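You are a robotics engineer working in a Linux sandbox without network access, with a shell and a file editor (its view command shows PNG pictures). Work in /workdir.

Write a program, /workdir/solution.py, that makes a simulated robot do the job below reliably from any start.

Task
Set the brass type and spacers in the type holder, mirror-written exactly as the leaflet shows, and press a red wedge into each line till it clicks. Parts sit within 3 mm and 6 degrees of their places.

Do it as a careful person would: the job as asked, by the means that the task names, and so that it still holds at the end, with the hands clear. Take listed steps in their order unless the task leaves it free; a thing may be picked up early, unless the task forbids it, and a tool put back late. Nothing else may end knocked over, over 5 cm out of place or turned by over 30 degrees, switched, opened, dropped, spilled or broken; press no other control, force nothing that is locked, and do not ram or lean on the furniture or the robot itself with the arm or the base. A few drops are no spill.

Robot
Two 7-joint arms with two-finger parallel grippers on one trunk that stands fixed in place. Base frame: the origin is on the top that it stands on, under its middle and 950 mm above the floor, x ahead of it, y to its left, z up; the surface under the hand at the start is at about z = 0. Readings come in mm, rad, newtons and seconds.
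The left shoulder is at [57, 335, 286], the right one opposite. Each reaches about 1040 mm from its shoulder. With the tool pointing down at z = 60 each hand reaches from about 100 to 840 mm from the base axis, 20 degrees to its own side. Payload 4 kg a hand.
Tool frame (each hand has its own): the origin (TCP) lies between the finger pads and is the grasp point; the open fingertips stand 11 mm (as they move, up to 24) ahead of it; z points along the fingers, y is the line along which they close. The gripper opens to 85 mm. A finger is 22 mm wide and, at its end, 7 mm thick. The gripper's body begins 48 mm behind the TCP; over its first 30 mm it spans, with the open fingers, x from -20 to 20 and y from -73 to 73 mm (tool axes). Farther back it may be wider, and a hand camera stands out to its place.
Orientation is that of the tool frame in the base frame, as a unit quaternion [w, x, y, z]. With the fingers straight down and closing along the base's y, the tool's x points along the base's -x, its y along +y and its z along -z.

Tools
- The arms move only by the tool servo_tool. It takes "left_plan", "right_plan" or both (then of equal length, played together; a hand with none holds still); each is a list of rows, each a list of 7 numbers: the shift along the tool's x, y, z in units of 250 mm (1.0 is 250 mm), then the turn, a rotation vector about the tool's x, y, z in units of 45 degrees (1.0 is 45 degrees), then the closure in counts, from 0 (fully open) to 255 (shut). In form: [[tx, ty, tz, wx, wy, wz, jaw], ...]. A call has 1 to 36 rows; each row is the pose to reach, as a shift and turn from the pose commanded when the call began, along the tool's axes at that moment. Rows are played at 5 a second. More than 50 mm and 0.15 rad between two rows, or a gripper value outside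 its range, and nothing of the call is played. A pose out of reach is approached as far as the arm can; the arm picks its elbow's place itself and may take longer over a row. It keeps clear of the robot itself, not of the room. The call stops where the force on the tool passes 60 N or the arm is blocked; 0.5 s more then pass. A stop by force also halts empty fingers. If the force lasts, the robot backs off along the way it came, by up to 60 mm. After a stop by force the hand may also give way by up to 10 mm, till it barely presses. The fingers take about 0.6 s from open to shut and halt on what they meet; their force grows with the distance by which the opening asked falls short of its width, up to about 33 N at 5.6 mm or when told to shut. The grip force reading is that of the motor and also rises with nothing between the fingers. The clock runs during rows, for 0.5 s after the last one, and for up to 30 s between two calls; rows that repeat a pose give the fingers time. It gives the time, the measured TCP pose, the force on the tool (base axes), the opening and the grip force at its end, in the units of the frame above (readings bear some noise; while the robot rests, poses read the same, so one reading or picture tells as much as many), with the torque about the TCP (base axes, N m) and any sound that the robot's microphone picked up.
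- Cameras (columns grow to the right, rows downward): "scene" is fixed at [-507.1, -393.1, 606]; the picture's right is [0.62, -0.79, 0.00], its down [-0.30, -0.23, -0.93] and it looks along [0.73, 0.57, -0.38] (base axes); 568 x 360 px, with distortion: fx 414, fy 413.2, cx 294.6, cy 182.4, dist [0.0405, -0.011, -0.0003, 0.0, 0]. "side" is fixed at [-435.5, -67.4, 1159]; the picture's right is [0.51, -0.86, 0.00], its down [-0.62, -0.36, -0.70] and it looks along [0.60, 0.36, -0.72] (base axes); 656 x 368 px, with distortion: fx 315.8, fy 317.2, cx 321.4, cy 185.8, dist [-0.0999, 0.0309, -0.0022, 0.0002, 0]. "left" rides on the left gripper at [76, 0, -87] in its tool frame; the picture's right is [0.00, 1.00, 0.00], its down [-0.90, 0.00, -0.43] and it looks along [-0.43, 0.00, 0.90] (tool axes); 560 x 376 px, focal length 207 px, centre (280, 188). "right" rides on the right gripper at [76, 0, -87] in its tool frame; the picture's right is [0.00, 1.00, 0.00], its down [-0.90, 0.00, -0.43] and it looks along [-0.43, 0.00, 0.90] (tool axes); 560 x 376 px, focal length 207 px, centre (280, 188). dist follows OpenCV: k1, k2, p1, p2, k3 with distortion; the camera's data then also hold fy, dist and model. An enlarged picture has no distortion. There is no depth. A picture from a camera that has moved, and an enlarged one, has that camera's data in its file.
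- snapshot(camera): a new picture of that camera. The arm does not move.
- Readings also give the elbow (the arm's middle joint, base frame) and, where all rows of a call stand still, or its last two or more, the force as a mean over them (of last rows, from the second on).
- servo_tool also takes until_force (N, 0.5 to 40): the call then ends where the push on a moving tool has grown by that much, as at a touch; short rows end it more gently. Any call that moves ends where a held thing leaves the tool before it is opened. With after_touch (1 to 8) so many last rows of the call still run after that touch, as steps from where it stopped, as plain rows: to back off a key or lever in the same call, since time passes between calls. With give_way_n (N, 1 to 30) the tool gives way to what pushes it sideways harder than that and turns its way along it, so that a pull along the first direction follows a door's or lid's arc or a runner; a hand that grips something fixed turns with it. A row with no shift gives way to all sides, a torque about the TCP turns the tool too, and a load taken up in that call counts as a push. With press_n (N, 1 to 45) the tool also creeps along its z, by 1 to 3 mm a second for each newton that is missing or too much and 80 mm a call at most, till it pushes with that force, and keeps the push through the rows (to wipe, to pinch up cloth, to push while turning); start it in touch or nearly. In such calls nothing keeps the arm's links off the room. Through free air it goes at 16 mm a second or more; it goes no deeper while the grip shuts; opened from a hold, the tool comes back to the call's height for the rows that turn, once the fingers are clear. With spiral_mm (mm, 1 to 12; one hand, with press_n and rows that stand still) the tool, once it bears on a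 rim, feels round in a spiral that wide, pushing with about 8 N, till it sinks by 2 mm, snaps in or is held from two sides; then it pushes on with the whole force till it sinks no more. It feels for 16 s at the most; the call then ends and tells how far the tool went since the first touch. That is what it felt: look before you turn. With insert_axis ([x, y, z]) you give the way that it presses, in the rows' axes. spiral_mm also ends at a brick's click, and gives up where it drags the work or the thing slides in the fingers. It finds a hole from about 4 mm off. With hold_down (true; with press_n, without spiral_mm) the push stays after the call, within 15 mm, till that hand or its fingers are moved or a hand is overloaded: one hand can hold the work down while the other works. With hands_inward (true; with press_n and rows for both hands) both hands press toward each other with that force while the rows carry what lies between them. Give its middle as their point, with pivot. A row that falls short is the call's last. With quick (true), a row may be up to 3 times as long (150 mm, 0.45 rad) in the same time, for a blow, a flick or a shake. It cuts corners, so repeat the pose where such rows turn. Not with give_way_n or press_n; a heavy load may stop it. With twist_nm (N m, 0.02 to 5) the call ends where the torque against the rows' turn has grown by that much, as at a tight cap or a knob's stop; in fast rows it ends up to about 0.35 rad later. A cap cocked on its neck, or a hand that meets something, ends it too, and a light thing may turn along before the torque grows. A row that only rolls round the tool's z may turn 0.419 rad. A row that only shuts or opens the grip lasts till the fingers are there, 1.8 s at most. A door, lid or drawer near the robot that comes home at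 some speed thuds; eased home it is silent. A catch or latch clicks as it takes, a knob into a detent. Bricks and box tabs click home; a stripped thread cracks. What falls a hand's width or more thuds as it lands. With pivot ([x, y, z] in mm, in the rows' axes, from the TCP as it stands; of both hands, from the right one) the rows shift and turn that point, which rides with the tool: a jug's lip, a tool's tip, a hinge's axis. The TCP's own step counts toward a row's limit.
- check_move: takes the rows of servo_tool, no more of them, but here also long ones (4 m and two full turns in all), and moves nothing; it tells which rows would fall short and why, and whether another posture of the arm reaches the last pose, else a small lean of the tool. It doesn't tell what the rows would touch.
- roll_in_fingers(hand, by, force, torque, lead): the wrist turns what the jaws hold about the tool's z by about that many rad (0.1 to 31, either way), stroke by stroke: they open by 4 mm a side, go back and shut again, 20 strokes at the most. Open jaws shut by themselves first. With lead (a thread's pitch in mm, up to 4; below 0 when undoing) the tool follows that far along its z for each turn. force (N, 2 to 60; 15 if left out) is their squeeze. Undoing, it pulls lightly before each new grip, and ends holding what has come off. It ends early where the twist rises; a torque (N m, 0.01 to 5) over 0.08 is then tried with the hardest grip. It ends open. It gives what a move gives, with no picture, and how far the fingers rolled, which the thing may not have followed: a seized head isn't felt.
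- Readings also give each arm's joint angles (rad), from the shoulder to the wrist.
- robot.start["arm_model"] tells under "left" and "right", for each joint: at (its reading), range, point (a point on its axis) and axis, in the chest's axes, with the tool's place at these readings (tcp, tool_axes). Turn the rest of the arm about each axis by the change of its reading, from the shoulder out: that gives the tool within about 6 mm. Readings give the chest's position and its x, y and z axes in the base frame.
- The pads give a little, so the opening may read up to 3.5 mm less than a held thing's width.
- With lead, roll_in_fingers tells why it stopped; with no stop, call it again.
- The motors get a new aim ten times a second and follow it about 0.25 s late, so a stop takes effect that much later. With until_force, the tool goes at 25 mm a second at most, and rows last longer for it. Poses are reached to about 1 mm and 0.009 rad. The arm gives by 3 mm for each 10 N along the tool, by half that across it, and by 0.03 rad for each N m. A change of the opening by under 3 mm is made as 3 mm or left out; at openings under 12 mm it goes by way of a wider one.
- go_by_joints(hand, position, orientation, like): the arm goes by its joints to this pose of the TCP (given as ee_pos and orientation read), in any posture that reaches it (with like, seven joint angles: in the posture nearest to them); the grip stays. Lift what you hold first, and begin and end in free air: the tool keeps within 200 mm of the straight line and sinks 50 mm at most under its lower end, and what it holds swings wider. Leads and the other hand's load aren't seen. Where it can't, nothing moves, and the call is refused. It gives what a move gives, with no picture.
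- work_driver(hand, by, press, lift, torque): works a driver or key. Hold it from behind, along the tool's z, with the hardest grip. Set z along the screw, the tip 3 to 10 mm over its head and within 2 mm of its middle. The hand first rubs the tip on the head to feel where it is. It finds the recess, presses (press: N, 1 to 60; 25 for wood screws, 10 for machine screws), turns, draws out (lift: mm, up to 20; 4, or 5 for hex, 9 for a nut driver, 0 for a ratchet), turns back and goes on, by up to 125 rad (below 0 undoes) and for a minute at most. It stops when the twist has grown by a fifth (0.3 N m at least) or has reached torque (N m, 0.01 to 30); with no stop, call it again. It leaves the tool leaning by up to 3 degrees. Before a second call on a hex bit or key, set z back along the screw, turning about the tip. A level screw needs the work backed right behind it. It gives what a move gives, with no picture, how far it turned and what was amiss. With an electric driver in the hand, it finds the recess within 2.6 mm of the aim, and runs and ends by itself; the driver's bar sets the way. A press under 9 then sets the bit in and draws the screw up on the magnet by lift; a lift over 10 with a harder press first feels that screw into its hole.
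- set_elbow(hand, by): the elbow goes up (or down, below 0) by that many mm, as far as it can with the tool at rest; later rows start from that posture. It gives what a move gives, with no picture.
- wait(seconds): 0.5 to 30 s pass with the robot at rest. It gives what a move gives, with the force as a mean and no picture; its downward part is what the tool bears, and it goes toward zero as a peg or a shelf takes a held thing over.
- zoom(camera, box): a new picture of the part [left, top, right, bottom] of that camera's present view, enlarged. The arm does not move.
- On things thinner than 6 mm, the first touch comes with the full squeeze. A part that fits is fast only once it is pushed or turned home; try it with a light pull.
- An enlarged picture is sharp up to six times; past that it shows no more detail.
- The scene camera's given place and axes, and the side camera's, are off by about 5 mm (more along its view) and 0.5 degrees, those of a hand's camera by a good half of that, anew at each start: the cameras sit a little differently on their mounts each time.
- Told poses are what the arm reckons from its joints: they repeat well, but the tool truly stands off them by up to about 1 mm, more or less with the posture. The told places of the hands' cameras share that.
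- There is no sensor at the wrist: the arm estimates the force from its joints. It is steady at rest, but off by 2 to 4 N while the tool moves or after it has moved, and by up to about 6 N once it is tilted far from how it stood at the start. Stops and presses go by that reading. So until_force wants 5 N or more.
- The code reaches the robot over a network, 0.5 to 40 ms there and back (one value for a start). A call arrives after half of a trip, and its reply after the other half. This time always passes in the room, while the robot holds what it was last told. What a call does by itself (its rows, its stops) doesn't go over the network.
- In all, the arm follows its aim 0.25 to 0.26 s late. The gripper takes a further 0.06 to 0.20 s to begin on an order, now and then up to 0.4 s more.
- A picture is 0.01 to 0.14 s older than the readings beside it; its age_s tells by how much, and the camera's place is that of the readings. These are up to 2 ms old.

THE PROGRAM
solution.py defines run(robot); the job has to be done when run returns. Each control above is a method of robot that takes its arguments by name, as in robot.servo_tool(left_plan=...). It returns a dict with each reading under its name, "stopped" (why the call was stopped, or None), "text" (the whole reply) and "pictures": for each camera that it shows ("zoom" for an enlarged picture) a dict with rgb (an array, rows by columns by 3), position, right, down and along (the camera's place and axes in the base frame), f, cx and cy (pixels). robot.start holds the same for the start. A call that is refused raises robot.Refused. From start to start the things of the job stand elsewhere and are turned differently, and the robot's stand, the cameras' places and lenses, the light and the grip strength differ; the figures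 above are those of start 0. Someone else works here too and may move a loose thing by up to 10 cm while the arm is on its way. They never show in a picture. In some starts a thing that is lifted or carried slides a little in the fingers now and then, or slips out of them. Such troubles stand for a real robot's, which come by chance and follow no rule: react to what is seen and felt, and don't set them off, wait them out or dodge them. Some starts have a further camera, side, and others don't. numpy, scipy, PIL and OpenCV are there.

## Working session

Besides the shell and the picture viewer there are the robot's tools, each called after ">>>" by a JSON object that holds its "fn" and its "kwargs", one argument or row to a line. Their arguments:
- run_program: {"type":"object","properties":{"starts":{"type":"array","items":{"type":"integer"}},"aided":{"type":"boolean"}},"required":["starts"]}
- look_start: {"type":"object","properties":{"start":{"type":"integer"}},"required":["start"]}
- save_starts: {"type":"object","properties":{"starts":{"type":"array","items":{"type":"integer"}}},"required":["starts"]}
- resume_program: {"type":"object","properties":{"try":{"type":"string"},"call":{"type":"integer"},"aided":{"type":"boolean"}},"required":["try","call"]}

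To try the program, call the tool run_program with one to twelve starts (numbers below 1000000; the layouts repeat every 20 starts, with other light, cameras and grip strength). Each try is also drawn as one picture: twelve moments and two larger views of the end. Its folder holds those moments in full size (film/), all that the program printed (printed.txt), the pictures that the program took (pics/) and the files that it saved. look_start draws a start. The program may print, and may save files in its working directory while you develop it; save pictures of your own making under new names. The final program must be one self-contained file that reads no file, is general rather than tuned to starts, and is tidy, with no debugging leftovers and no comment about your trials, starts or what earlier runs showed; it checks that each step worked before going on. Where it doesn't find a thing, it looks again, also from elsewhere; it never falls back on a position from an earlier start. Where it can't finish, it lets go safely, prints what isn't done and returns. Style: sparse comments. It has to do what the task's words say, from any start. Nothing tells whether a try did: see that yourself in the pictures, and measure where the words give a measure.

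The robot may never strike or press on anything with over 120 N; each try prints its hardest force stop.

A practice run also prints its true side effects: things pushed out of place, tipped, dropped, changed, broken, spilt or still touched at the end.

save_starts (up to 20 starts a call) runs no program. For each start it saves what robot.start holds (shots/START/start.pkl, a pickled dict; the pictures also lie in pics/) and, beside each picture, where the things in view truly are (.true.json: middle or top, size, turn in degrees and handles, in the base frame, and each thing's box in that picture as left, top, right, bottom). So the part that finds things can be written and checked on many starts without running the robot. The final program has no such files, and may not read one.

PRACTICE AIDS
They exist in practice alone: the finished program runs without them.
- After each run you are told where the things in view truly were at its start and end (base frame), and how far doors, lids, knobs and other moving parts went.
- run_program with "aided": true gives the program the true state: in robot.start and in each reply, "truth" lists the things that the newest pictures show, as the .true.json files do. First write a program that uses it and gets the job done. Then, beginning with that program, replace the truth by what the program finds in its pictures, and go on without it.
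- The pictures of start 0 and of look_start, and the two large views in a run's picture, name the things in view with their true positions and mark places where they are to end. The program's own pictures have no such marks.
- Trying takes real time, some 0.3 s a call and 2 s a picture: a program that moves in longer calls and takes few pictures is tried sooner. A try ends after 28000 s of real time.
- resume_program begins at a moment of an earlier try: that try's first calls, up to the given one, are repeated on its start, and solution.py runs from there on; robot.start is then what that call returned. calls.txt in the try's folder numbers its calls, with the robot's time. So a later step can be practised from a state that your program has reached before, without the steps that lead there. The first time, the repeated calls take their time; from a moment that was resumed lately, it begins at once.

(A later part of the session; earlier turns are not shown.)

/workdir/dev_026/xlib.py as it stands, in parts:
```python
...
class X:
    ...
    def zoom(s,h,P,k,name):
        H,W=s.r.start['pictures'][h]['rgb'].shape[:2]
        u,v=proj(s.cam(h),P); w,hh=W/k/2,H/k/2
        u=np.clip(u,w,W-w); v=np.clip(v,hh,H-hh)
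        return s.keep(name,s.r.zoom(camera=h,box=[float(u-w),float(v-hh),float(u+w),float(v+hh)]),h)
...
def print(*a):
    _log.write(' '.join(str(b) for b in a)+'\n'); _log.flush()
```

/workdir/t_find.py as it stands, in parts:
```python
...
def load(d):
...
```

View /workdir/runs/027_start409/film.png

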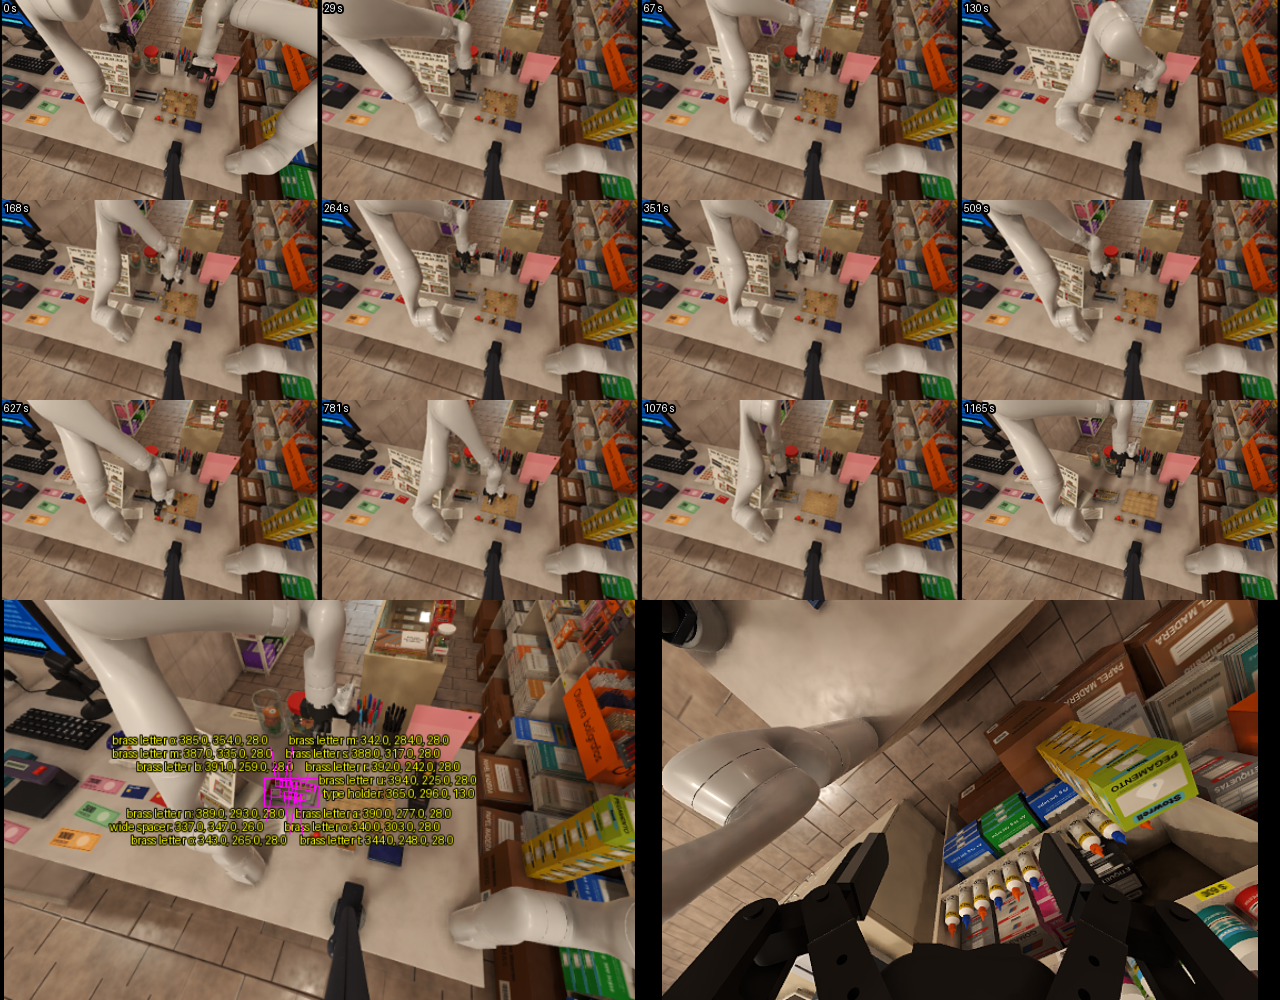

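View /workdir/o.png

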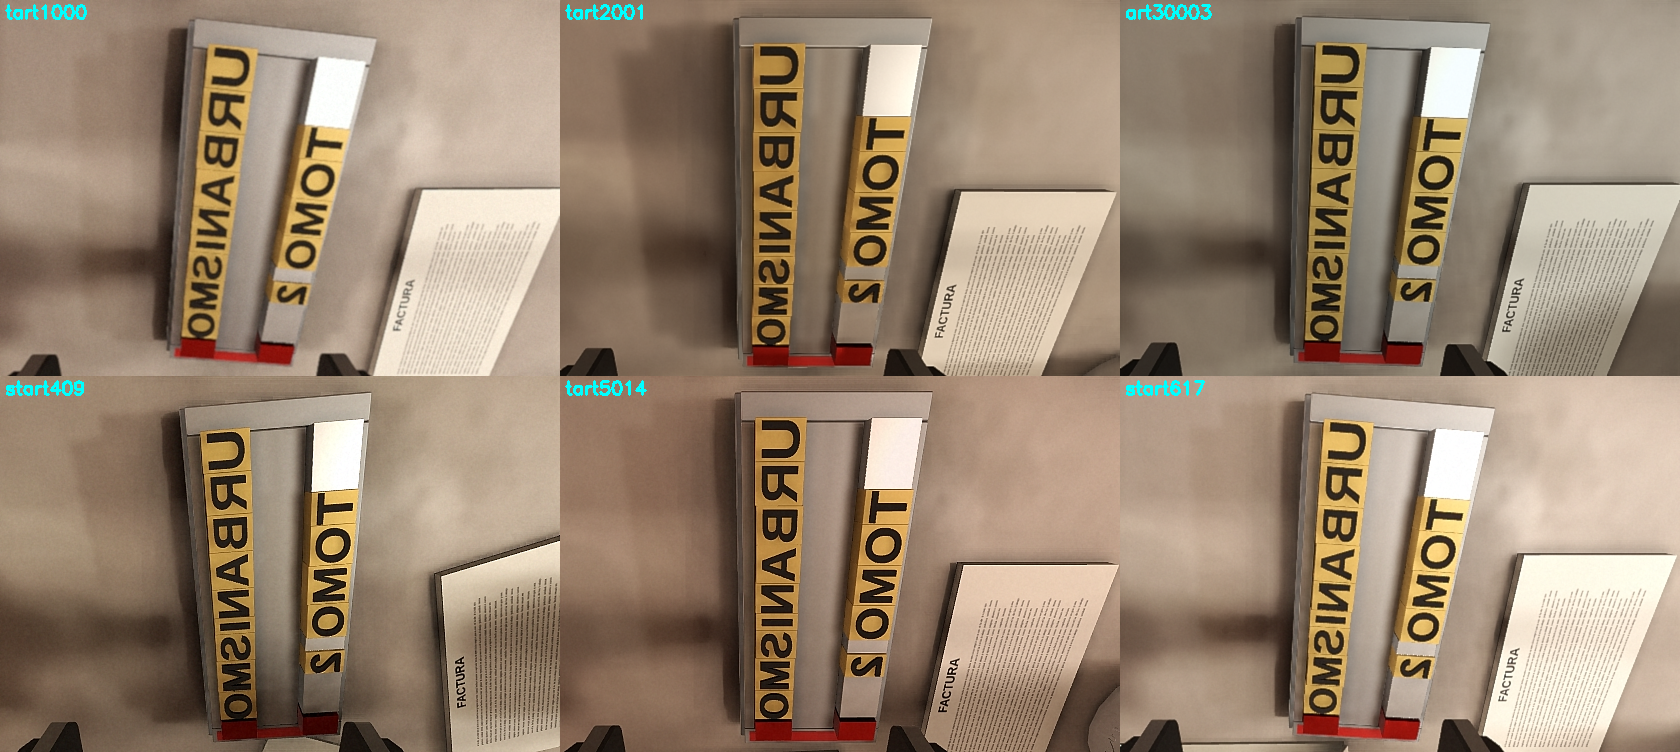

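```bash
cd /workdir; python - <<'E'
import cv2,numpy as np,glob,json
d='runs/027_start409'
fs=['05_264s','06_351s','07_509s','08_627s']
ims=[cv2.imread(f'{d}/film/{f}.png') for f in fs]; print(ims[0].shape)
h,w=ims[0].shape[:2]
ims=[cv2.resize(I[int(.1*h):int(.75*h),int(.1*w):int(.7*w)],None,fx=1500/w*.8,fy=1500/w*.8,interpolation=cv2.INTER_CUBIC) for I in ims]
cv2.imwrite('o.png',np.vstack([np.hstack(ims[:2]),np.hstack(ims[2:])]))
calls=[l.split() for l in open(d+'/calls.txt')]
zs=[c for c in calls if c[3]=='zoom']
js=sorted(glob.glob(d+'/pics/*zoom.json'),key=lambda f:int(f.split('/')[-1].split('_')[0]))
print(len(zs),len(js))
for c,f in zip(zs,js):
    if 330<float(c[1])<640:
        j=json.load(open(f)); R=np.array([j['right'],j['down'],j['along']]).T
        C=np.array([[0, 1, 0], [-0.902, 0, -0.432], [-0.432, 0, 0.902]]).T
        H=R@C.T; p=np.array(j['position'])-H@[76,0,-111]
        print(c[0],c[1],f.split('/')[-1][:3],'tip',p.round(),'z',H[:,2].round(2),'cam',np.round(j['position']),'f',j['f'])
E
```

```text
(400, 640, 3)
202 202
188 330.1 214 tip [469. 340.  17.] z [ 0.  0. -1.] cam [535. 378. 128.] f 829.0
195 337.5 222 tip [375. 313. 104.] z [ 0. -0. -1.] cam [374. 389. 215.] f 1239.0
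197 339.1 224 tip [491. 301. 104.] z [-0. -0. -1.] cam [492. 377. 215.] f 1206.8
200 345.4 227 tip [504. 314. 104.] z [ 0. -0. -1.] cam [504. 238. 215.] f 1241.9
202 347.0 229 tip [387. 314. 104.] z [-0. -0. -1.] cam [388. 238. 215.] f 1243.0
204 351.3 232 tip [502. 261.  89.] z [-0.   -0.01 -1.  ] cam [541. 196. 200.] f 1241.9
206 356.9 234 tip [459. 334.  35.] z [-0.29  0.49 -0.82] cam [523. 226.  83.] f 1108.7
213 370.8 242 tip [489. 347.  24.] z [-0.    0.82 -0.58] cam [489. 300. 150.] f 1041.0
220 379.5 249 tip [374. 315. 104.] z [ 0. -0. -1.] cam [374. 392. 215.] f 1144.8
222 381.1 251 tip [492. 315. 104.] z [ 0. -0. -1.] cam [492. 391. 215.] f 1204.3
225 387.4 254 tip [505. 314. 105.] z [ 0. -0. -1.] cam [505. 238. 216.] f 1243.0
227 389.0 256 tip [387. 315. 104.] z [ 0. -0. -1.] cam [387. 239. 215.] f 1241.9
229 392.6 259 tip [490. 352.  36.] z [-0. -0. -1.] cam [489. 276. 148.] f 1187.0
235 399.5 265 tip [388. 301.  55.] z [-0. -0. -1.] cam [393. 226. 166.] f 623.2
241 405.1 271 tip [389. 295.  58.] z [ 0.   -0.02 -1.  ] cam [394. 222. 171.] f 755.0
243 408.5 273 tip [360. -47.  46.] z [ 0.01 -0.   -1.  ] cam [ 376. -121.  158.] f 1035.5
253 418.4 284 tip [417.   8. 164.] z [ 0.   -0.01 -1.  ] cam [417. -67. 275.] f 447.8
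255 420.0 286 tip [431. -77. 164.] z [ 0. -0. -1.] cam [ 431. -152.  275.] f 580.7
257 421.8 288 tip [306. -90. 164.] z [ 0. -0. -1.] cam [ 306. -166.  276.] f 595.3
259 423.3 290 tip [292.  -6. 164.] z [ 0. -0. -1.] cam [292. -82. 276.] f 473.0
261 453.6 293 tip [414.  29. 104.] z [ 0. -0. -1.] cam [414. -46. 215.] f 914.6
263 455.0 295 tip [426. -49. 104.] z [ 0. -0. -1.] cam [ 426. -124.  215.] f 1239.9
265 456.6 297 tip [310. -62. 104.] z [ 0. -0. -1.] cam [ 310. -137.  216.] f 1241.9
267 458.0 299 tip [297.  16. 104.] z [ 0. -0. -1.] cam [296. -59. 216.] f 978.2
269 477.4 301 tip [ 373. -106.   89.] z [ 0. -0. -1.] cam [ 383. -181.  200.] f 1243.0
271 482.4 304 tip [358. -68.  34.] z [-0.26 -0.09 -0.96] cam [460. -50. 121.] f 1123.6
277 491.5 310 tip [456. 333.  20.] z [-0.22 -0.13 -0.97] cam [545. 384. 108.] f 881.8
284 499.5 317 tip [375. 314. 104.] z [ 0. -0. -1.] cam [375. 390. 215.] f 1237.7
286 501.1 319 tip [491. 301. 104.] z [ 0. -0. -1.] cam [492. 378. 215.] f 1201.6
289 507.4 322 tip [505. 314. 104.] z [-0.   -0.01 -1.  ] cam [505. 239. 215.] f 1241.9
291 509.0 325 tip [387. 314. 104.] z [ 0. -0. -1.] cam [387. 238. 215.] f 1241.7
293 511.9 327 tip [503. 262.  88.] z [ 0. -0. -1.] cam [541. 197. 200.] f 1241.7
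295 515.2 329 tip [460. 336.  28.] z [-0.29  0.49 -0.82] cam [523. 227.  76.] f 1107.6
302 528.9 336 tip [490. 347.  24.] z [ 0.    0.82 -0.57] cam [490. 299. 150.] f 1042.4
310 539.5 345 tip [374. 315. 105.] z [-0.  0. -1.] cam [374. 391. 216.] f 1146.0
312 541.1 347 tip [492. 315. 104.] z [-0.  0. -1.] cam [492. 391. 216.] f 1211.0
315 547.4 350 tip [504. 314. 104.] z [ 0. -0. -1.] cam [504. 239. 215.] f 1241.9
318 550.8 353 tip [387. 314. 105.] z [ 0. -0. -1.] cam [387. 238. 216.] f 1241.7
320 553.8 355 tip [490. 355.  37.] z [-0. -0. -1.] cam [490. 279. 148.] f 1192.4
326 560.7 361 tip [388. 316.  55.] z [-0. -0. -1.] cam [393. 241. 166.] f 620.4
332 566.5 368 tip [388. 310.  58.] z [ 0.   -0.02 -1.  ] cam [393. 236. 170.] f 748.0
334 569.2 370 tip [351. 138.  46.] z [ 0.01 -0.   -1.  ] cam [351.  62. 157.] f 1194.3
340 576.3 376 tip [387. 325.  55.] z [ 0. -0. -1.] cam [392. 250. 166.] f 623.4
346 582.2 382 tip [387. 319.  58.] z [ 0.   -0.02 -1.  ] cam [392. 245. 170.] f 758.5
348 585.9 384 tip [445. -63.  45.] z [ 0.    0.01 -1.  ] cam [ 445. -140.  156.] f 1208.0
354 594.9 391 tip [387. 340.  54.] z [-0. -0. -1.] cam [392. 264. 165.] f 629.9
360 600.2 397 tip [387. 335.  58.] z [ 0.   -0.01 -1.  ] cam [392. 260. 169.] f 765.5
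362 604.1 399 tip [397. -64.  46.] z [ 0.01 -0.   -1.  ] cam [468. -89. 157.] f 996.3
368 613.2 405 tip [386. 360.  55.] z [-0. -0. -1.] cam [391. 284. 166.] f 627.2
374 619.1 411 tip [386. 354.  61.] z [ 0.   -0.03 -1.  ] cam [390. 282. 174.] f 771.7
377 622.3 414 tip [355. 153. 104.] z [-0.   -0.01 -1.  ] cam [356.  78. 215.] f 915.0
379 623.7 416 tip [369.  75. 104.] z [-0.   -0.01 -1.  ] cam [369.  -1. 216.] f 1243.0
381 625.2 418 tip [252.  62. 104.] z [ 0. -0. -1.] cam [252. -14. 215.] f 1241.9
383 626.6 421 tip [239. 140. 104.] z [ 0.   -0.01 -1.  ] cam [239.  65. 216.] f 974.5
```

View /workdir/o.png

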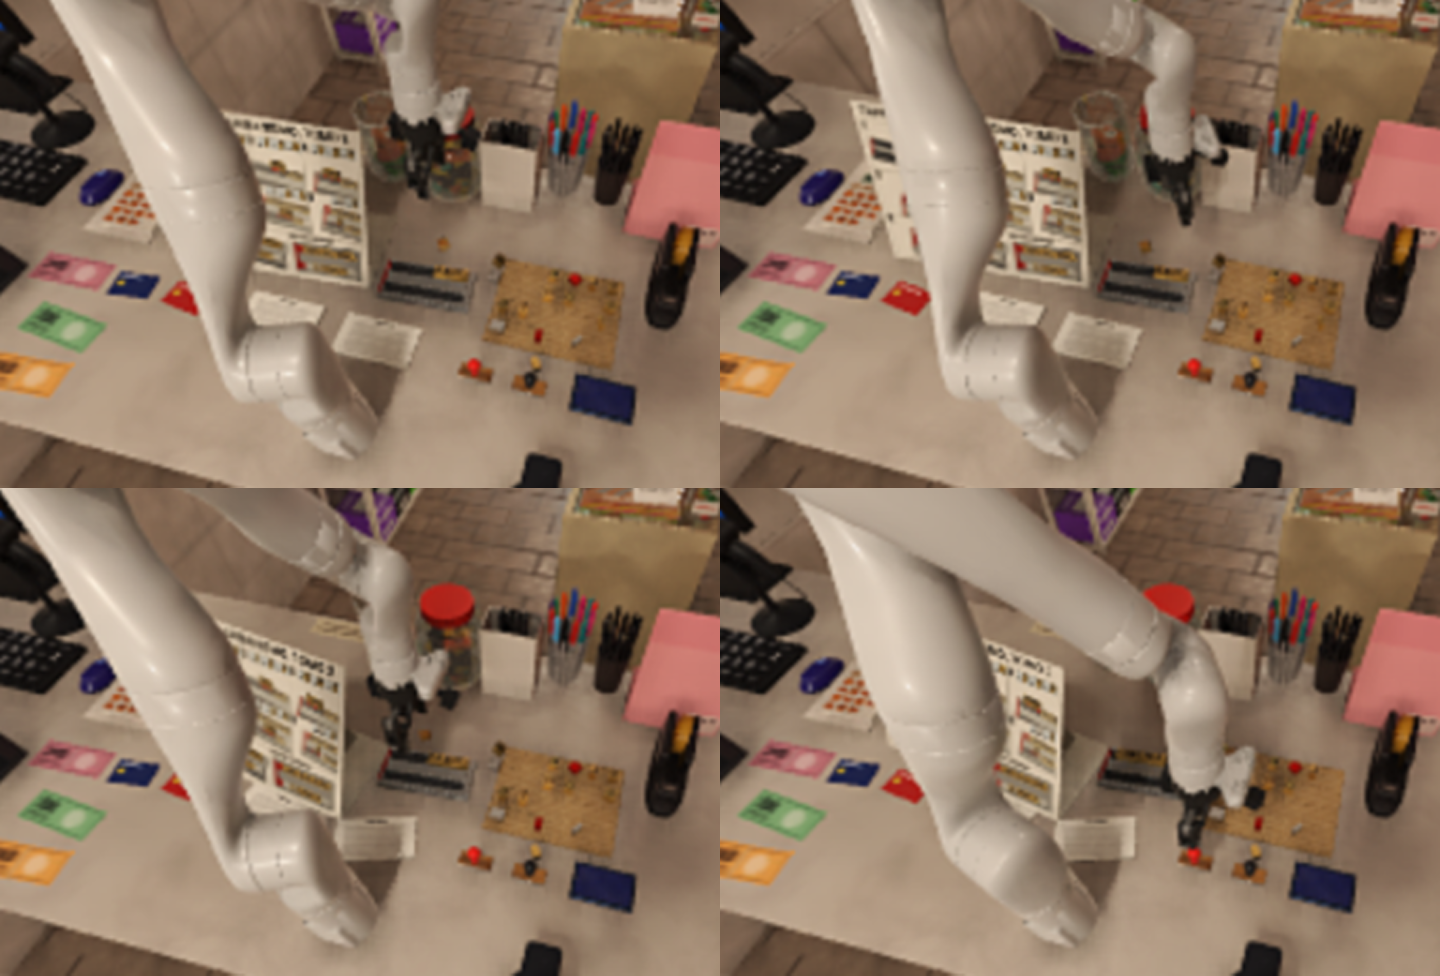

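```bash
cd /workdir; ls shots | tr '\n' ' '; ls shots/9 shots/9/pics; python - <<'E'
import json,glob
seen={}
for f in glob.glob('/workdir/shots/9/pics/*.true.json'):
    d=json.load(open(f))
    for t in (d if isinstance(d,list) else d.get('things',d.get('truth',[]))):
        seen[t.get('name')]={k:v for k,v in t.items() if k not in('box','name')}
for k,v in seen.items():
    if 'letter' not in k: print(k,v)
E
```

```text
0 1 10 11 12 13 14 15 16 17 18 19 2 3 4 5 6 7 8 9 shots/9:
pics
start.pkl

shots/9/pics:
000_left.json
000_left.png
000_left.true.json
000_right.json
000_right.png
000_right.true.json
000_scene.json
000_scene.png
000_scene.true.json
000_side.json
000_side.png
000_side.true.json
type holder {'centre': [365.0, 296.0, 13.0], 'size': [185.0, 88.0, 25.0], 'yaw': -86.0, 'tilt': 0, 'foot_top_z': [0.0, 25.0]}
wide spacer {'centre': [422.0, 171.0, 10.0], 'size': [27.0, 21.0, 20.0], 'yaw': 177.0, 'tilt': 0, 'foot_top_z': [0.0, 20.0]}
thin spacer {'centre': [312.0, -16.0, 19.0], 'size': [8.0, 21.0, 20.0], 'yaw': -127.0, 'tilt': 0, 'foot_top_z': [9.0, 29.0]}
```

```bash
cd /workdir; cat > t34.py <<'E'
import pickle,cv2,numpy as np,sys
s=pickle.load(open(f'shots/{sys.argv[1]}/start.pkl','rb'))
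ims=[]
for k,p in s['pictures'].items():
    print(k,p['rgb'].shape,p['position'],p['f'])
    I=p['rgb'][...,::-1]
    if k!='right': ims.append(cv2.resize(I,None,fx=2,fy=2,interpolation=cv2.INTER_CUBIC))
W=max(i.shape[1] for i in ims)
cv2.imwrite('o.png',np.vstack([np.pad(i,((0,0),(0,W-i.shape[1]),(0,0))) for i in ims]))
E
python t34.py 9
```

```text
scene (360, 568, 3) [-132.5 -385.1  656.3] 323.5
right (376, 560, 3) [296.7 -49.6 406.9] 207.1
left (376, 560, 3) [295.8 271.1 406.7] 207.1
side (368, 656, 3) [ 355.6 -844.5  759.5] 408.1
```

View /workdir/o.png

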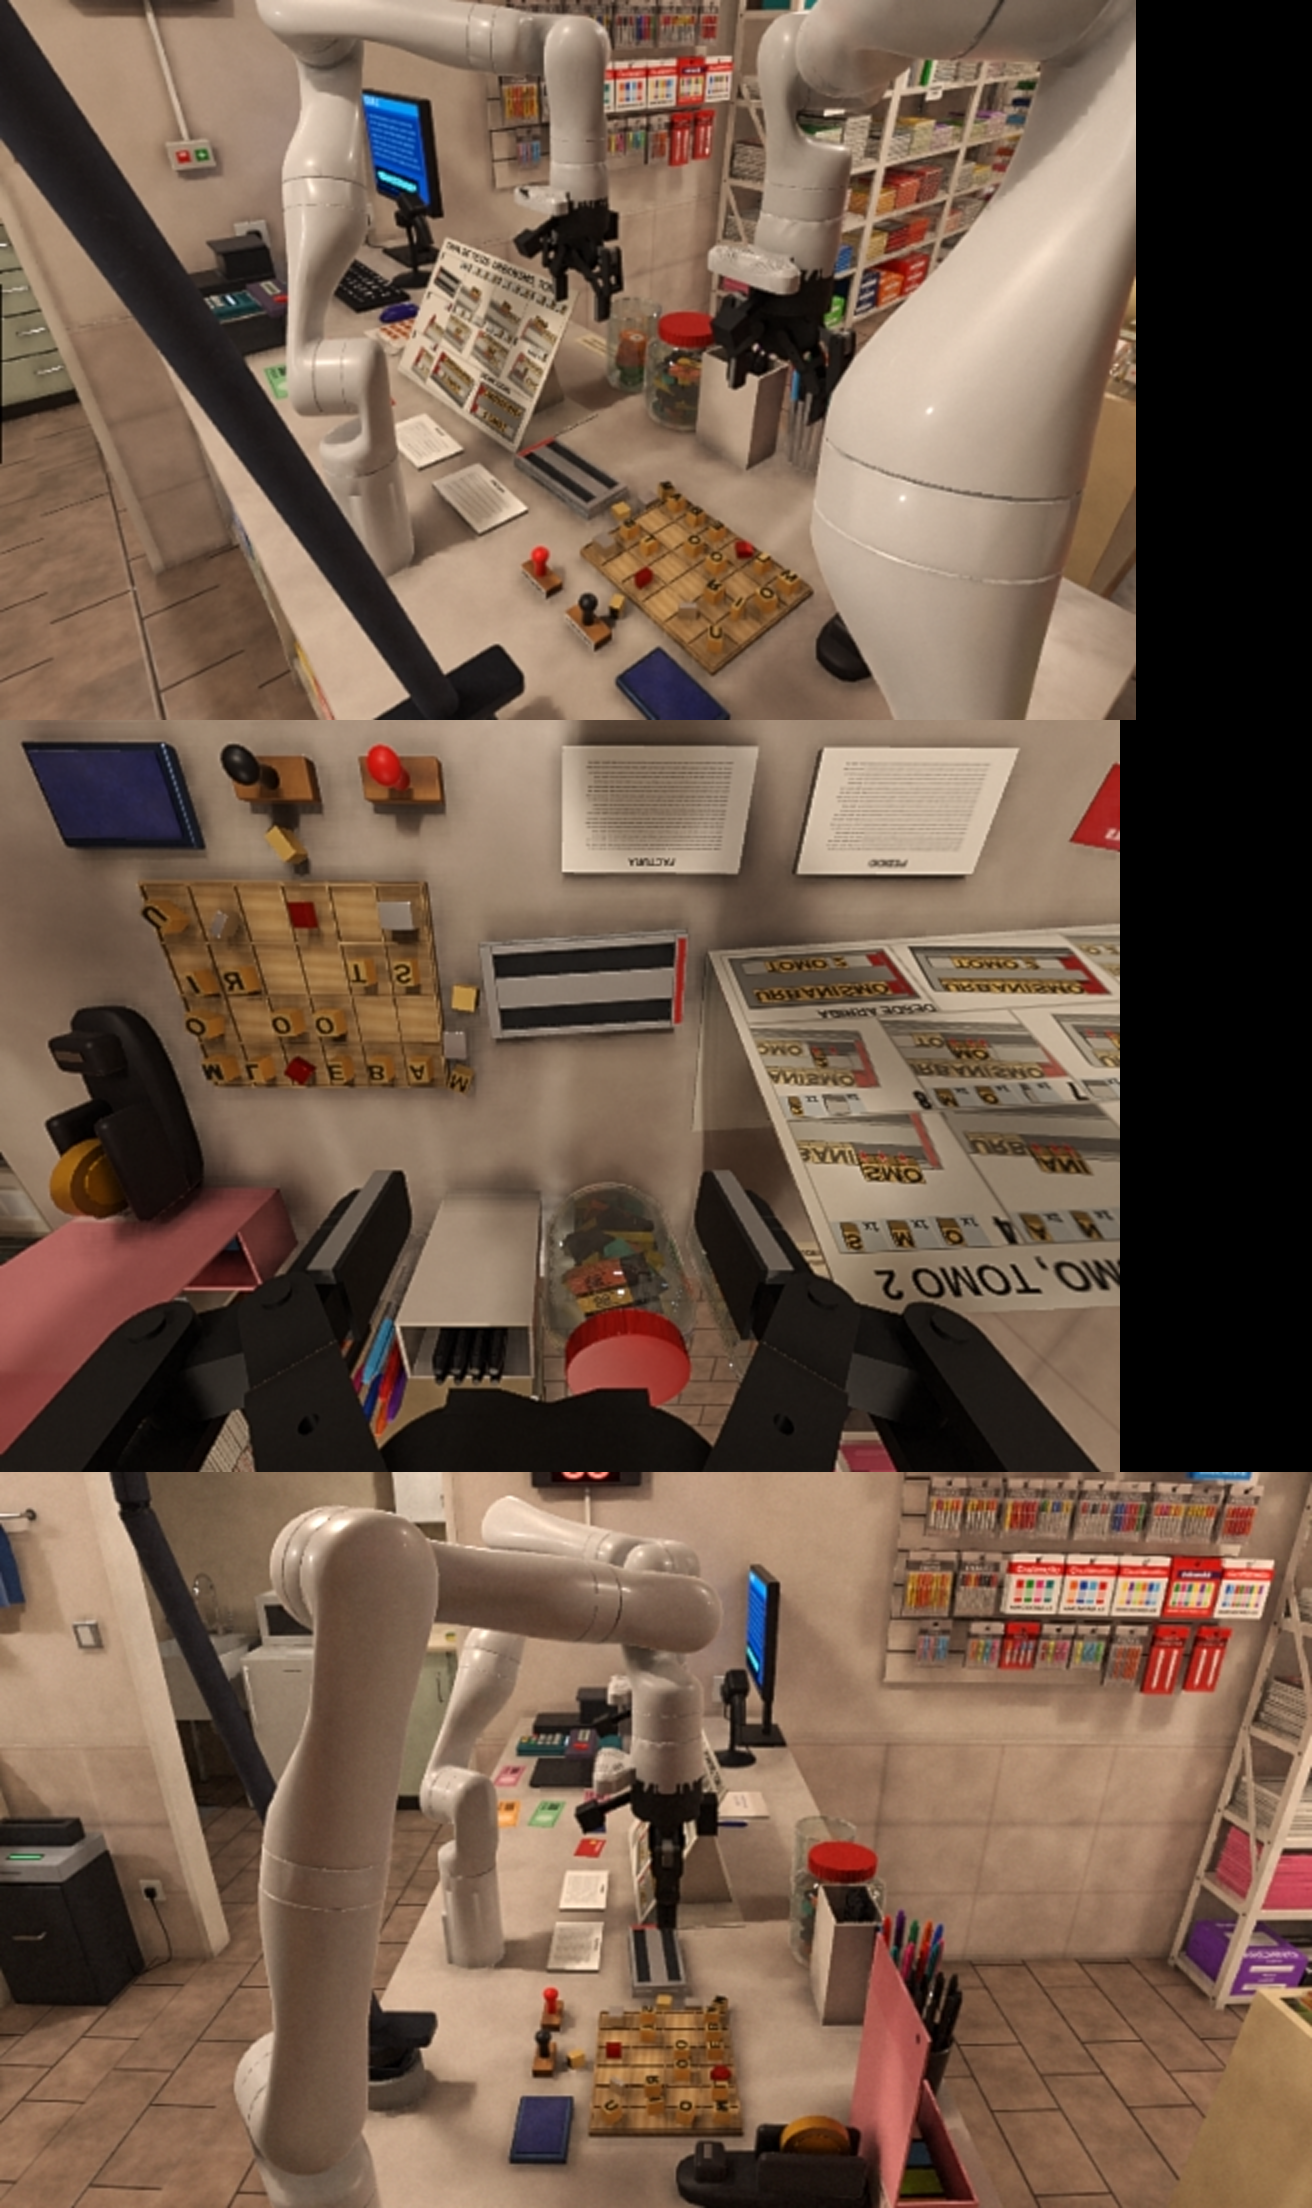

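```bash
cd /workdir && md5sum solution.py final_026.py && diff -rq dev dev_026; ls; ls runs | tail -20; wc -l dev/*.py
```

```text
a143e83e23c549d44979cf4c138f80c3  solution.py
a143e83e23c549d44979cf4c138f80c3  final_026.py
__pycache__
a.txt
b.txt
dev
dev_011
dev_012
dev_014
dev_017
dev_021
dev_024
dev_025
dev_026
dump.py
ed.py
endp.py
endv.py
fin.py
final_026.py
flips.py
glyphs.pkl
holds.py
hunt.py
jt.py
lib.py
log.txt
mk.sh
mont.py
mounts.pkl
mv.sh
o.png
pics
pk.py
runs
sel.sh
shots
sm.sh
solution.py
start0
sub.py
t1.py
t10.py
t11.py
t12.py
t13.py
t14.py
t15.py
t16.py
t17.py
t18.py
t19.py
t2.py
t20.py
t21.py
t22.py
t23.py
t24.py
t25.py
t26.py
t27.py
t28.py
t29.py
t3.py
t30.py
t31.py
t32.py
t33.py
t34.py
t35.py
t4.py
t5.py
t6.py
t7.py
t8.py
t9.py
t_cal.py
t_cal2.py
t_dims.py
t_find.py
t_glyph.py
t_j.py
t_poly.py
t_reach.py
t_sl.py
t_sw.py
tri.py
tri2.py
v
023_start67
024_start67
025_start58
025_start68
025_start70
025_start71
025_start72
025_start73
026_start75
026_start76
026_start78
026_start79
026_start82
026_start84
027_start1000
027_start2001
027_start30003
027_start409
027_start5014
027_start617
    54 dev/dbg.py
    35 dev/e1.py
    22 dev/e10.py
    24 dev/e10s.py
    20 dev/e2.py
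    29 dev/e3.py
    14 dev/e4.py
     9 dev/e5.py
    12 dev/e6.py
    21 dev/e7.py
    13 dev/e8.py
    32 dev/e9.py
    82 dev/old_p4.py
   125 dev/p0.py
   336 dev/p1.py
   270 dev/p2.py
   291 dev/p3.py
   216 dev/p4.py
   592 dev/p5.py
   109 dev/v0.py
    70 dev/xlib.py
  2376 total
```

```bash
cd /workdir && cat dev/p0.py dev/p4.py
```

```text
"""Sets two lines of brass type in the type holder and locks each with a red wedge."""
from collections import Counter
from contextlib import suppress
from itertools import product

import cv2
import numpy as np
from scipy.spatial import ConvexHull, cKDTree
from scipy.spatial.transform import Rotation

# The leaflet's lines, from the holder's plain end toward its red strip.
LINES = (("U", "R", "B", "A", "N", "I", "S", "M", "O", "wedge"),
         ("wide", "T", "O", "M", "O", "thin", "2", "wide", "wedge"))
SPARES = ("E", "L")
STOCK = Counter(LINES[0] + LINES[1] + SPARES)

# Width in mm, and the mirrored outline in tenths of a mm with the black on its left.
LETTERS = {
    "U": (16.25, "-67,77 -67,-27 -63,-44 -53,-61 -35,-72 -12,-78 12,-78 35,-72 53,-61 63,-44 67,-27 67,77 36,77 "
                 "35,-26 28,-41 20,-49 8,-53 -8,-53 -20,-49 -28,-41 -35,-26 -36,77"),
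    "R": (17.2, "-16,77 -35,73 -49,65 -57,55 -63,41 -63,21 -58,8 -46,-5 -29,-13 -70,-77 -35,-77 0,-18 39,-18 39,-77 "
                "71,-77 71,77 / 39,52 39,7 -10,7 -23,12 -30,23 -30,38 -22,48 -10,52"),
    "B": (16.6, "-11,77 -30,74 -47,67 -57,53 -59,35 -55,19 -41,4 -60,-8 -67,-24 -68,-43 -61,-58 -45,-71 -20,-77 "
                "68,-77 68,77 / 36,-9 36,-52 -10,-52 -26,-50 -35,-38 -36,-23 -29,-14 -17,-9 / "
                "36,53 36,15 -6,15 -20,20 -26,30 -27,42 -19,50 -7,53"),
    "A": (17.8, "-19,77 -75,-77 -44,-77 -30,-38 30,-38 44,-77 75,-77 19,77 / 0,53 21,-12 -21,-12"),
    "N": (15.05, "-66,77 -66,-77 -29,-77 37,36 37,-77 66,-77 66,77 29,77 -37,-36 -37,77"),
    "I": (8.8, "-16,77 -16,-77 16,-77 16,77"),
    "S": (15.5, "-16,79 -41,74 -55,62 -63,41 -32,36 -23,50 -13,55 7,56 21,51 29,41 26,27 16,20 -34,9 -50,2 -59,-6 "
                "-66,-19 -68,-30 -66,-44 -60,-58 -46,-71 -19,-79 19,-79 46,-70 61,-55 66,-37 37,-32 31,-45 21,-52 "
                "7,-55 -11,-55 -25,-52 -35,-42 -34,-26 -21,-16 27,-5 47,5 56,16 59,28 59,44 55,57 42,71 18,79"),
    "M": (19.2, "-78,77 -78,-77 -50,-77 -50,44 -11,-77 11,-77 50,44 50,-77 78,-77 78,77 36,77 0,-34 -36,77"),
    "O": (18.45, "-15,79 -39,72 -60,56 -73,35 -78,10 -78,-10 -73,-35 -60,-56 -39,-72 -15,-79 15,-79 39,-72 60,-56 "
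                 "73,-35 78,-10 78,10 73,35 60,56 39,72 15,79 / 10,53 25,48 36,37 43,22 46,0 43,-22 36,-37 25,-48 "
                 "10,-53 -10,-53 -25,-48 -36,-37 -43,-22 -46,0 -43,22 -36,37 -25,48 -10,53"),
    "T": (14.2, "-65,77 -65,52 -16,52 -16,-77 16,-77 16,52 65,52 65,77"),
    "2": (13.0, "-9,79 -32,73 -44,63 -50,49 -52,36 -50,19 -37,-1 7,-38 16,-53 -54,-53 -54,-78 53,-78 53,-56 45,-41 "
                "27,-20 -9,11 -17,22 -20,34 -18,46 -9,53 5,54 16,47 22,33 52,34 45,57 34,70 16,77"),
    "E": (13.6, "-58,77 -58,52 31,52 31,13 -51,13 -51,-11 31,-11 31,-52 -62,-52 -62,-77 62,-77 62,77"),
    "L": (12.5, "26,77 26,-52 -58,-52 -58,-77 58,-77 58,77"),
}
BODY, RELIEF, TRAY_FLOOR = 21.0, 1.9, 9.0

EX, EY, EZ = np.eye(3)
QUARTER_TURNS = np.round(Rotation.create_group("O").as_matrix())


def unit(v):
    v = np.asarray(v, float)
    return v / (np.linalg.norm(v, axis=-1, keepdims=True) + 1e-12)


def spin(vector):
    return Rotation.from_rotvec(vector).as_matrix()


def about(axis, degrees):
    return spin(unit(axis) * np.radians(degrees))


def turn_of(R):
    return Rotation.from_matrix(R).as_rotvec()


def squared(R):
    """The same box's axes, renamed so that z points up most."""
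    return max(R @ QUARTER_TURNS, key=lambda Q: Q[2, 2])


def angle_of(R):
    return np.degrees(np.linalg.norm(turn_of(R)))


def wrap(degrees):
    return (degrees + 180) % 360 - 180


def bearing(v):
    return np.degrees(np.arctan2(v[1], v[0]))


def grid(xs, ys, z=0.0):
    x, y = np.meshgrid(xs, ys)
    return np.dstack([x, y, np.full(x.shape, float(z))])


class Pose:
    def __init__(self, p=(0, 0, 0), R=np.eye(3)):
        self.p, self.R = np.array(p, float), np.array(R, float)

    def __call__(self, points):
        return np.asarray(points, float) @ self.R.T + self.p

    def __mul__(self, other):
        return Pose(self(other.p), self.R @ other.R)

    def inv(self):
        return Pose(-self.R.T @ self.p, self.R.T)

    def moved(self, shift, turn=(0, 0, 0)):
        return Pose(self.p + shift, spin(turn) @ self.R)

    @property
    def yaw(self):
        return bearing(self.R[:, 1]) - 90


def strokes(segments, spacing, inset=0.0):
    """Points along (start, end) segments, their directions and the length that each stands for."""
    points, along, lengths = [], [], []
    for a, b in np.asarray(segments, float):
        length = np.linalg.norm(b - a) - 2 * inset
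        n = max(1, round(length / spacing))
        points.append(a + (inset + (np.arange(n)[:, None] + 0.5) / n * length) * unit(b - a))
        along += [unit(b - a)] * n
        lengths += [length / n] * n
    return np.vstack(points), np.array(along), np.array(lengths)


def loop(corners):
    return list(zip(corners, np.roll(corners, -1, 0)))


def rectangle(x0, x1, y0, y1, z):
    return np.array([(x0, y0, z), (x1, y0, z), (x1, y1, z), (x0, y1, z)], float)


# ---------------------------------------------------------------- planning

FLIP = np.diag([1.0, -1.0, -1.0])


class Grip:
    """A hand pose in a piece's frame; the fingers close along the y of the axes and come from their z."""

    def __init__(self, shape, axes, corner, depth, tilt, cost=0.0, spare=8.0):
        half, lean = np.abs(axes.T) @ shape.half, FLIP @ about(EY, tilt)
        lowest = [corner, 0, half[2] - depth]
        hand = Pose(lowest - 11 * lean[:, 0] * (1 if tilt <= 0 else -1), lean)
        face = hand.inv()(grid(*[np.linspace(-0.95, 0.95, 20)] * 2).reshape(-1, 3)[:, [0, 2, 1]] * half)
        pad = (np.abs(face[:, 0]) < 11) & (face[:, 2] < 0)
        self.area = 4 * half[0] * half[2] * pad.mean()
        off_middle = abs(hand(face[pad])[:, 0].mean()) if pad.any() else 0
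        self.hand, self.width = Pose(R=axes) * hand, np.ptp(shape.corners @ axes[:, 1])
        self.gap, self.tilt, self.on_faces = self.width + spare, tilt, np.abs(axes[:, 1]).max() > 0.99
        self.cost = cost + 400 / (min(self.area, 170) + 1) + 0.03 * depth + 0.3 * off_middle + 0.12 * abs(tilt) + 8 - spare


def setting_grips(shape):
    """Grips that leave the side toward the line's last piece free."""
    for tilt in (0, -8, -15, 10, -22, -29):
        for depth in (9.5, 8, 6.5):
            edge = min(11, shape.half[0] - 1.2 - (depth + 1) * np.tan(np.radians(max(0, -tilt))))
            for spare in (8, 5):
                yield Grip(shape, np.eye(3), edge - (tilt > 0) * 22 * np.cos(np.radians(tilt)), depth, tilt, spare=spare)


def free_grips(shape, axes, tilts):
    x, _, z = np.abs(axes.T) @ shape.half
    for tilt in tilts:
        if abs(tilt) < 25:
            corners = np.arange(x - 4, 24, 4)
        elif abs(tilt) < 30:
            corners = x - np.arange(0, 9, 2)
        else:
            # After a quarter turn the pad's other corner is the low one, and has to clear the table too.
            corners = 22 * np.cos(np.radians(tilt)) - x + np.array([1.6, 3, 5, 8])
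        for corner, depth, spare in product(corners, np.arange(2 * z - 1.6, 3, -2.4), (9, 5)):
            grip = Grip(shape, axes, corner if tilt <= 0 else -corner, depth, tilt, 6 * abs(axes[2, 1]), spare)
            if grip.area > 30:
                yield grip


def axes_for(up):
    return [Q for Q in QUARTER_TURNS if Q[:, 2] @ up > 0.9]


def turning_grips(shape, up):
    """Grips that can bring a lying piece a quarter turn nearer to standing, each with the new up."""
    for axes in axes_for(up):
        for side, tilts in ((1, (-35, -40)), (-1, (50, 55))):
            new_up = side * axes[:, 0]
            if new_up[2] > 0.9 or up[2] < -0.9 and abs(new_up[0]) > 0.9:
                yield from ((grip, new_up) for grip in free_grips(shape, axes, tilts))


def edge_grips(piece):
    """Level grips across a slanting piece, the deeper the better."""
    for edge in [*piece.pose.R.T, *-piece.pose.R.T]:
        if abs(edge[2]) < 0.9:
            for grip in free_grips(piece.shape, piece.pose.R.T @ about(EZ, bearing(edge)), (0,)):
                grip.cost += 3 * (piece.pose(grip.hand.p)[2] - piece.bottom)
                yield grip


def distances(hand, gap, points, load=()):
    boxes = [*hand_boxes(gap), *load]
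    centres, halves = np.array([pose.p for pose, _ in boxes]), np.array([half for _, half in boxes])
    margin = np.where(centres[:, 2] < -24, 3.0, 0.0)
    local = hand.inv()(points)
    local = local[(np.abs(local[:, :2]) < [125, 100]).all(1)]
    lowest = (hand(centres)[:, 2] - halves @ np.abs(hand.R[2]) - 2 * margin).min()
    return ((np.abs(local[:, None] - centres) - halves).max(2) - margin).min(1), lowest


def lowest_point(hand, gap):
    return distances(hand, gap, np.zeros((0, 3)))[1]


class Scene:
    """What is known to stand on the table, and the moves that it leaves room for."""

    STAGES = (125, 15), (125, -30), (125, 55), (95, -5), (150, -5), (95, 40), (150, 35), (160, -40), (90, -45)

    def __init__(self, arm):
        self.arm, self.holder, self.anchor, self.loose, self.failed = arm, None, None, [], []
        self.clutter, self.tall = np.zeros((2, 0, 3))

    def note_clutter(self, points, ways, covered):
        """Keeps the edge points of the tray, the stamps and whatever else is no known piece."""
        keep = outside(points, [p.box for p in self.loose if p.clear or p.sure], 2.5) & (points[:, 2] > 9)
        keep &= outside(points, [self.holder.box], [10, 5, 70]) & covered(points)
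        low, raised = points[keep & (points[:, 2] < 17)], keep & (points[:, 2] > 17)
        high = points[raised][corners_in(points[raised], ways[raised]) > 3]
        high = high[outside(high, [p.box for p in self.loose if p.clear or p.sure], 10)]
        high = high[cKDTree(high).query_ball_point(high, 16, return_length=True) > 25]
        tall, clutter = high[high[:, 2] > 42] + 12 * EZ, np.vstack([low * [1, 1, 0] + 12 * EZ, high])
        self.tall, self.clutter = (np.unique(np.round(np.vstack([old[~covered(old)], new]) / 2) * 2, axis=0)
                                   for old, new in ((self.tall, tall), (self.clutter, clutter)))

    def forget_clutter(self, piece):
        """Drops the points that turn out to be a piece's own."""
        self.clutter = self.clutter[outside(self.clutter, [piece.box], np.where(self.clutter[:, 2:] > 13, 8, 1.5))]
        self.tall = self.tall[outside(self.tall - 12 * EZ, [piece.box], 8)]

    def solids(self, without=None):
        things = [self.holder, *(p for p in self.loose if p is not without)]
        return np.vstack([self.tall] + [thing.pose(thing.shape.skin) for thing in things])

    def on_holder(self, piece):
        return piece.bottom > 12 and not outside(piece.pose.p[None], [self.holder.box], [3, 3, 50])[0]

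    def neighbours(self, piece):
        distance = {other: np.linalg.norm(other.pose.p - piece.pose.p) for other in self.loose if other is not piece}
        return sorted((other for other in distance if distance[other] < 50), key=distance.get)

    def among_tall_things(self, hand):
        """By how much the wrist or the camera leaves the open space over the holder and the tray."""
        x, y, z = (hand([[0, 0, -130], [0, 0, -380], [60, 0, -130]]) - [*self.anchor, 0]).T
        low = np.minimum(z, 300)
        beyond = np.max([np.abs(x) - 175 - 0.1 * low, y - 65 - 0.2 * low, -y - 400 - 0.3 * low], 0)
        return max(0.0, np.minimum(beyond, 330 - z).max())

    def risk(self, pose, grip, solids, floor=0.0):
        """The cost of having the open hand round a piece at this pose."""
        hand = pose * grip.hand
        strain = max(self.arm.strain(hand), self.arm.strain(hand.moved(45 * EZ)))
        if strain == np.inf:
            return np.inf
        gaps, lowest = distances(hand, grip.gap, solids)
        room = gaps.min(initial=9)
        if room < 0.3 or lowest < floor + 1.2:
            return np.inf
        repeats = sum(np.interp(np.linalg.norm(hand.p - other.p), [2, 5, 25], [100, 50, 0]) for other in self.failed
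                      if abs(hand.R[:, 1] @ other.R[:, 1]) > 0.9 and lowest < lowest_point(other, grip.gap) + 1)
        brushes = np.clip(2.5 - distances(hand, grip.gap, self.clutter)[0], 0, 2.5).sum()
        return strain + 3 * max(0, 3 - room) + max(0, floor + 4 - lowest) + 12 * self.among_tall_things(hand) + repeats + brushes

    def slot(self, shape, line):
        return self.holder.pose * self.holder.shape.slot(shape, line)

    def seated(self, piece, line):
        """Whether the piece stands the right way round in the line's next place."""
        off = self.slot(piece.shape, line).inv() * piece.pose
        x, y, z = off.p
        return (min(angle_of(off.R @ twin) for twin in piece.shape.twins) < 6 and -5 < x < 3 and abs(y) < 1.5
                and -2 < z < (8.5 if piece.name == "wedge" else 1.8))

    def usable(self, shape, line):
        """The grips that the arm can take at the slot; if possible away from the tall things, and not steep."""
        slot = self.slot(shape, line)
        ranks = {grip: (self.among_tall_things(slot * grip.hand) > 0, max(15, abs(grip.tilt)))
                 for grip in setting_grips(shape) if self.arm.reaches(slot * grip.hand, 3)}
        return [grip for grip, rank in ranks.items() if rank == min(ranks.values())]

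    def free_spots(self, solids):
        things = np.vstack([solids, self.clutter])[:, :2]
        room = [np.linalg.norm(things - spot, axis=1).min() for spot in self.anchor + self.STAGES]
        return [self.anchor + self.STAGES[k] for k in sorted(range(len(room)), key=lambda k: -min(room[k], 30))]

    def stages(self, shape, up, usable, solids):
        """Free places on the table for a piece with this side up, each with the cost of going on from there."""
        axes = axes_for(up)[0]
        onward = usable if up[2] > 0.9 else [grip for grip, _ in turning_grips(shape, up)]
        nominal = Pose([0, 0, np.abs(up) @ shape.half + RELIEF * (up[2] < -0.9 and bool(shape.glyph))], axes.T)
        onward = sorted((g for g in onward if lowest_point(nominal * g.hand, g.gap) > 1.5), key=lambda g: g.cost)[:2]
        found = []
        for k, spot in enumerate(self.free_spots(solids)[:3]):
            for yaw in range(0, 360, 15):
                pose = Pose([*spot, 0], about(EZ, yaw)) * nominal
                found.append((k + min((self.risk(pose, grip, solids) for grip in onward), default=np.inf), pose))
        found.sort(key=lambda f: f[0])
        # A piece that is put down awkwardly can be turned to the best of these places by one more move.
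        return [(min(cost, found[0][0] + 40), pose) for cost, pose in found if found[0][0] < np.inf]

    def plan(self, piece, line, moves=0, aside=False):
        """The next move for a piece, after so many: its pose, a grip, and a place on the table or None for its slot."""
        shape, solids = piece.shape, self.solids(piece)
        usable = self.usable(shape, line)
        options = []
        for twin in shape.twins:
            pose = piece.pose * Pose(R=twin)
            up = np.round(pose.R.T @ squared(pose.R)[:, 2])
            if up[2] < 1:
                options += [(25 + grip.cost + 50 * (up[2] < 0), pose, grip, tuple(new_up))
                            for grip, new_up in turning_grips(shape, up)]
            elif not aside:
                options += [(grip.cost, pose, grip, "slot") for grip in usable]
            if twin is shape.twins[0]:
                detour = 45 + 15 * (up[2] < 1) + 50 * (up[2] < 0) + 15 * min(moves, 5)
                options += [(detour + grip.cost, pose, grip, tuple(up)) for axes in axes_for(up)
                            for grip in free_grips(shape, axes, (0, -15, 15, -28, 28))]
                options += [(detour + 60 + grip.cost, pose, grip, "as it is") for grip in edge_grips(piece) if piece.lean > 8]
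        as_it_is = [(0, Pose([*spot, piece.pose.p[2] - piece.bottom], piece.pose.R)) for spot in self.free_spots(solids)[:2]]
        goals, best = {"slot": [(0, None)], "as it is": as_it_is}, (np.inf, None, None, None)
        for cost, pose, grip, way in sorted(options, key=lambda option: option[0]):
            if cost >= best[0]:
                break
            cost += self.risk(pose, grip, solids, max(0.0, piece.bottom))
            if cost >= best[0]:
                continue
            if way not in goals:
                goals[way] = self.stages(shape, np.array(way), usable, solids)
            for onward, goal in goals[way]:
                if cost + onward >= best[0] or goal and lowest_point(goal * grip.hand, grip.gap) < 1.2:
                    break
                total = cost + onward + (self.risk(goal, grip, solids) if goal else 0)
                if total < best[0]:
                    best = total, pose, grip, goal
        log('plan', piece.name, best[0], best[2] and (sp(best[2].hand), round(best[2].area), float(best[2].gap), best[2].on_faces), best[3] and sp(best[3]))
        return best[1:] if best[2] else None
```

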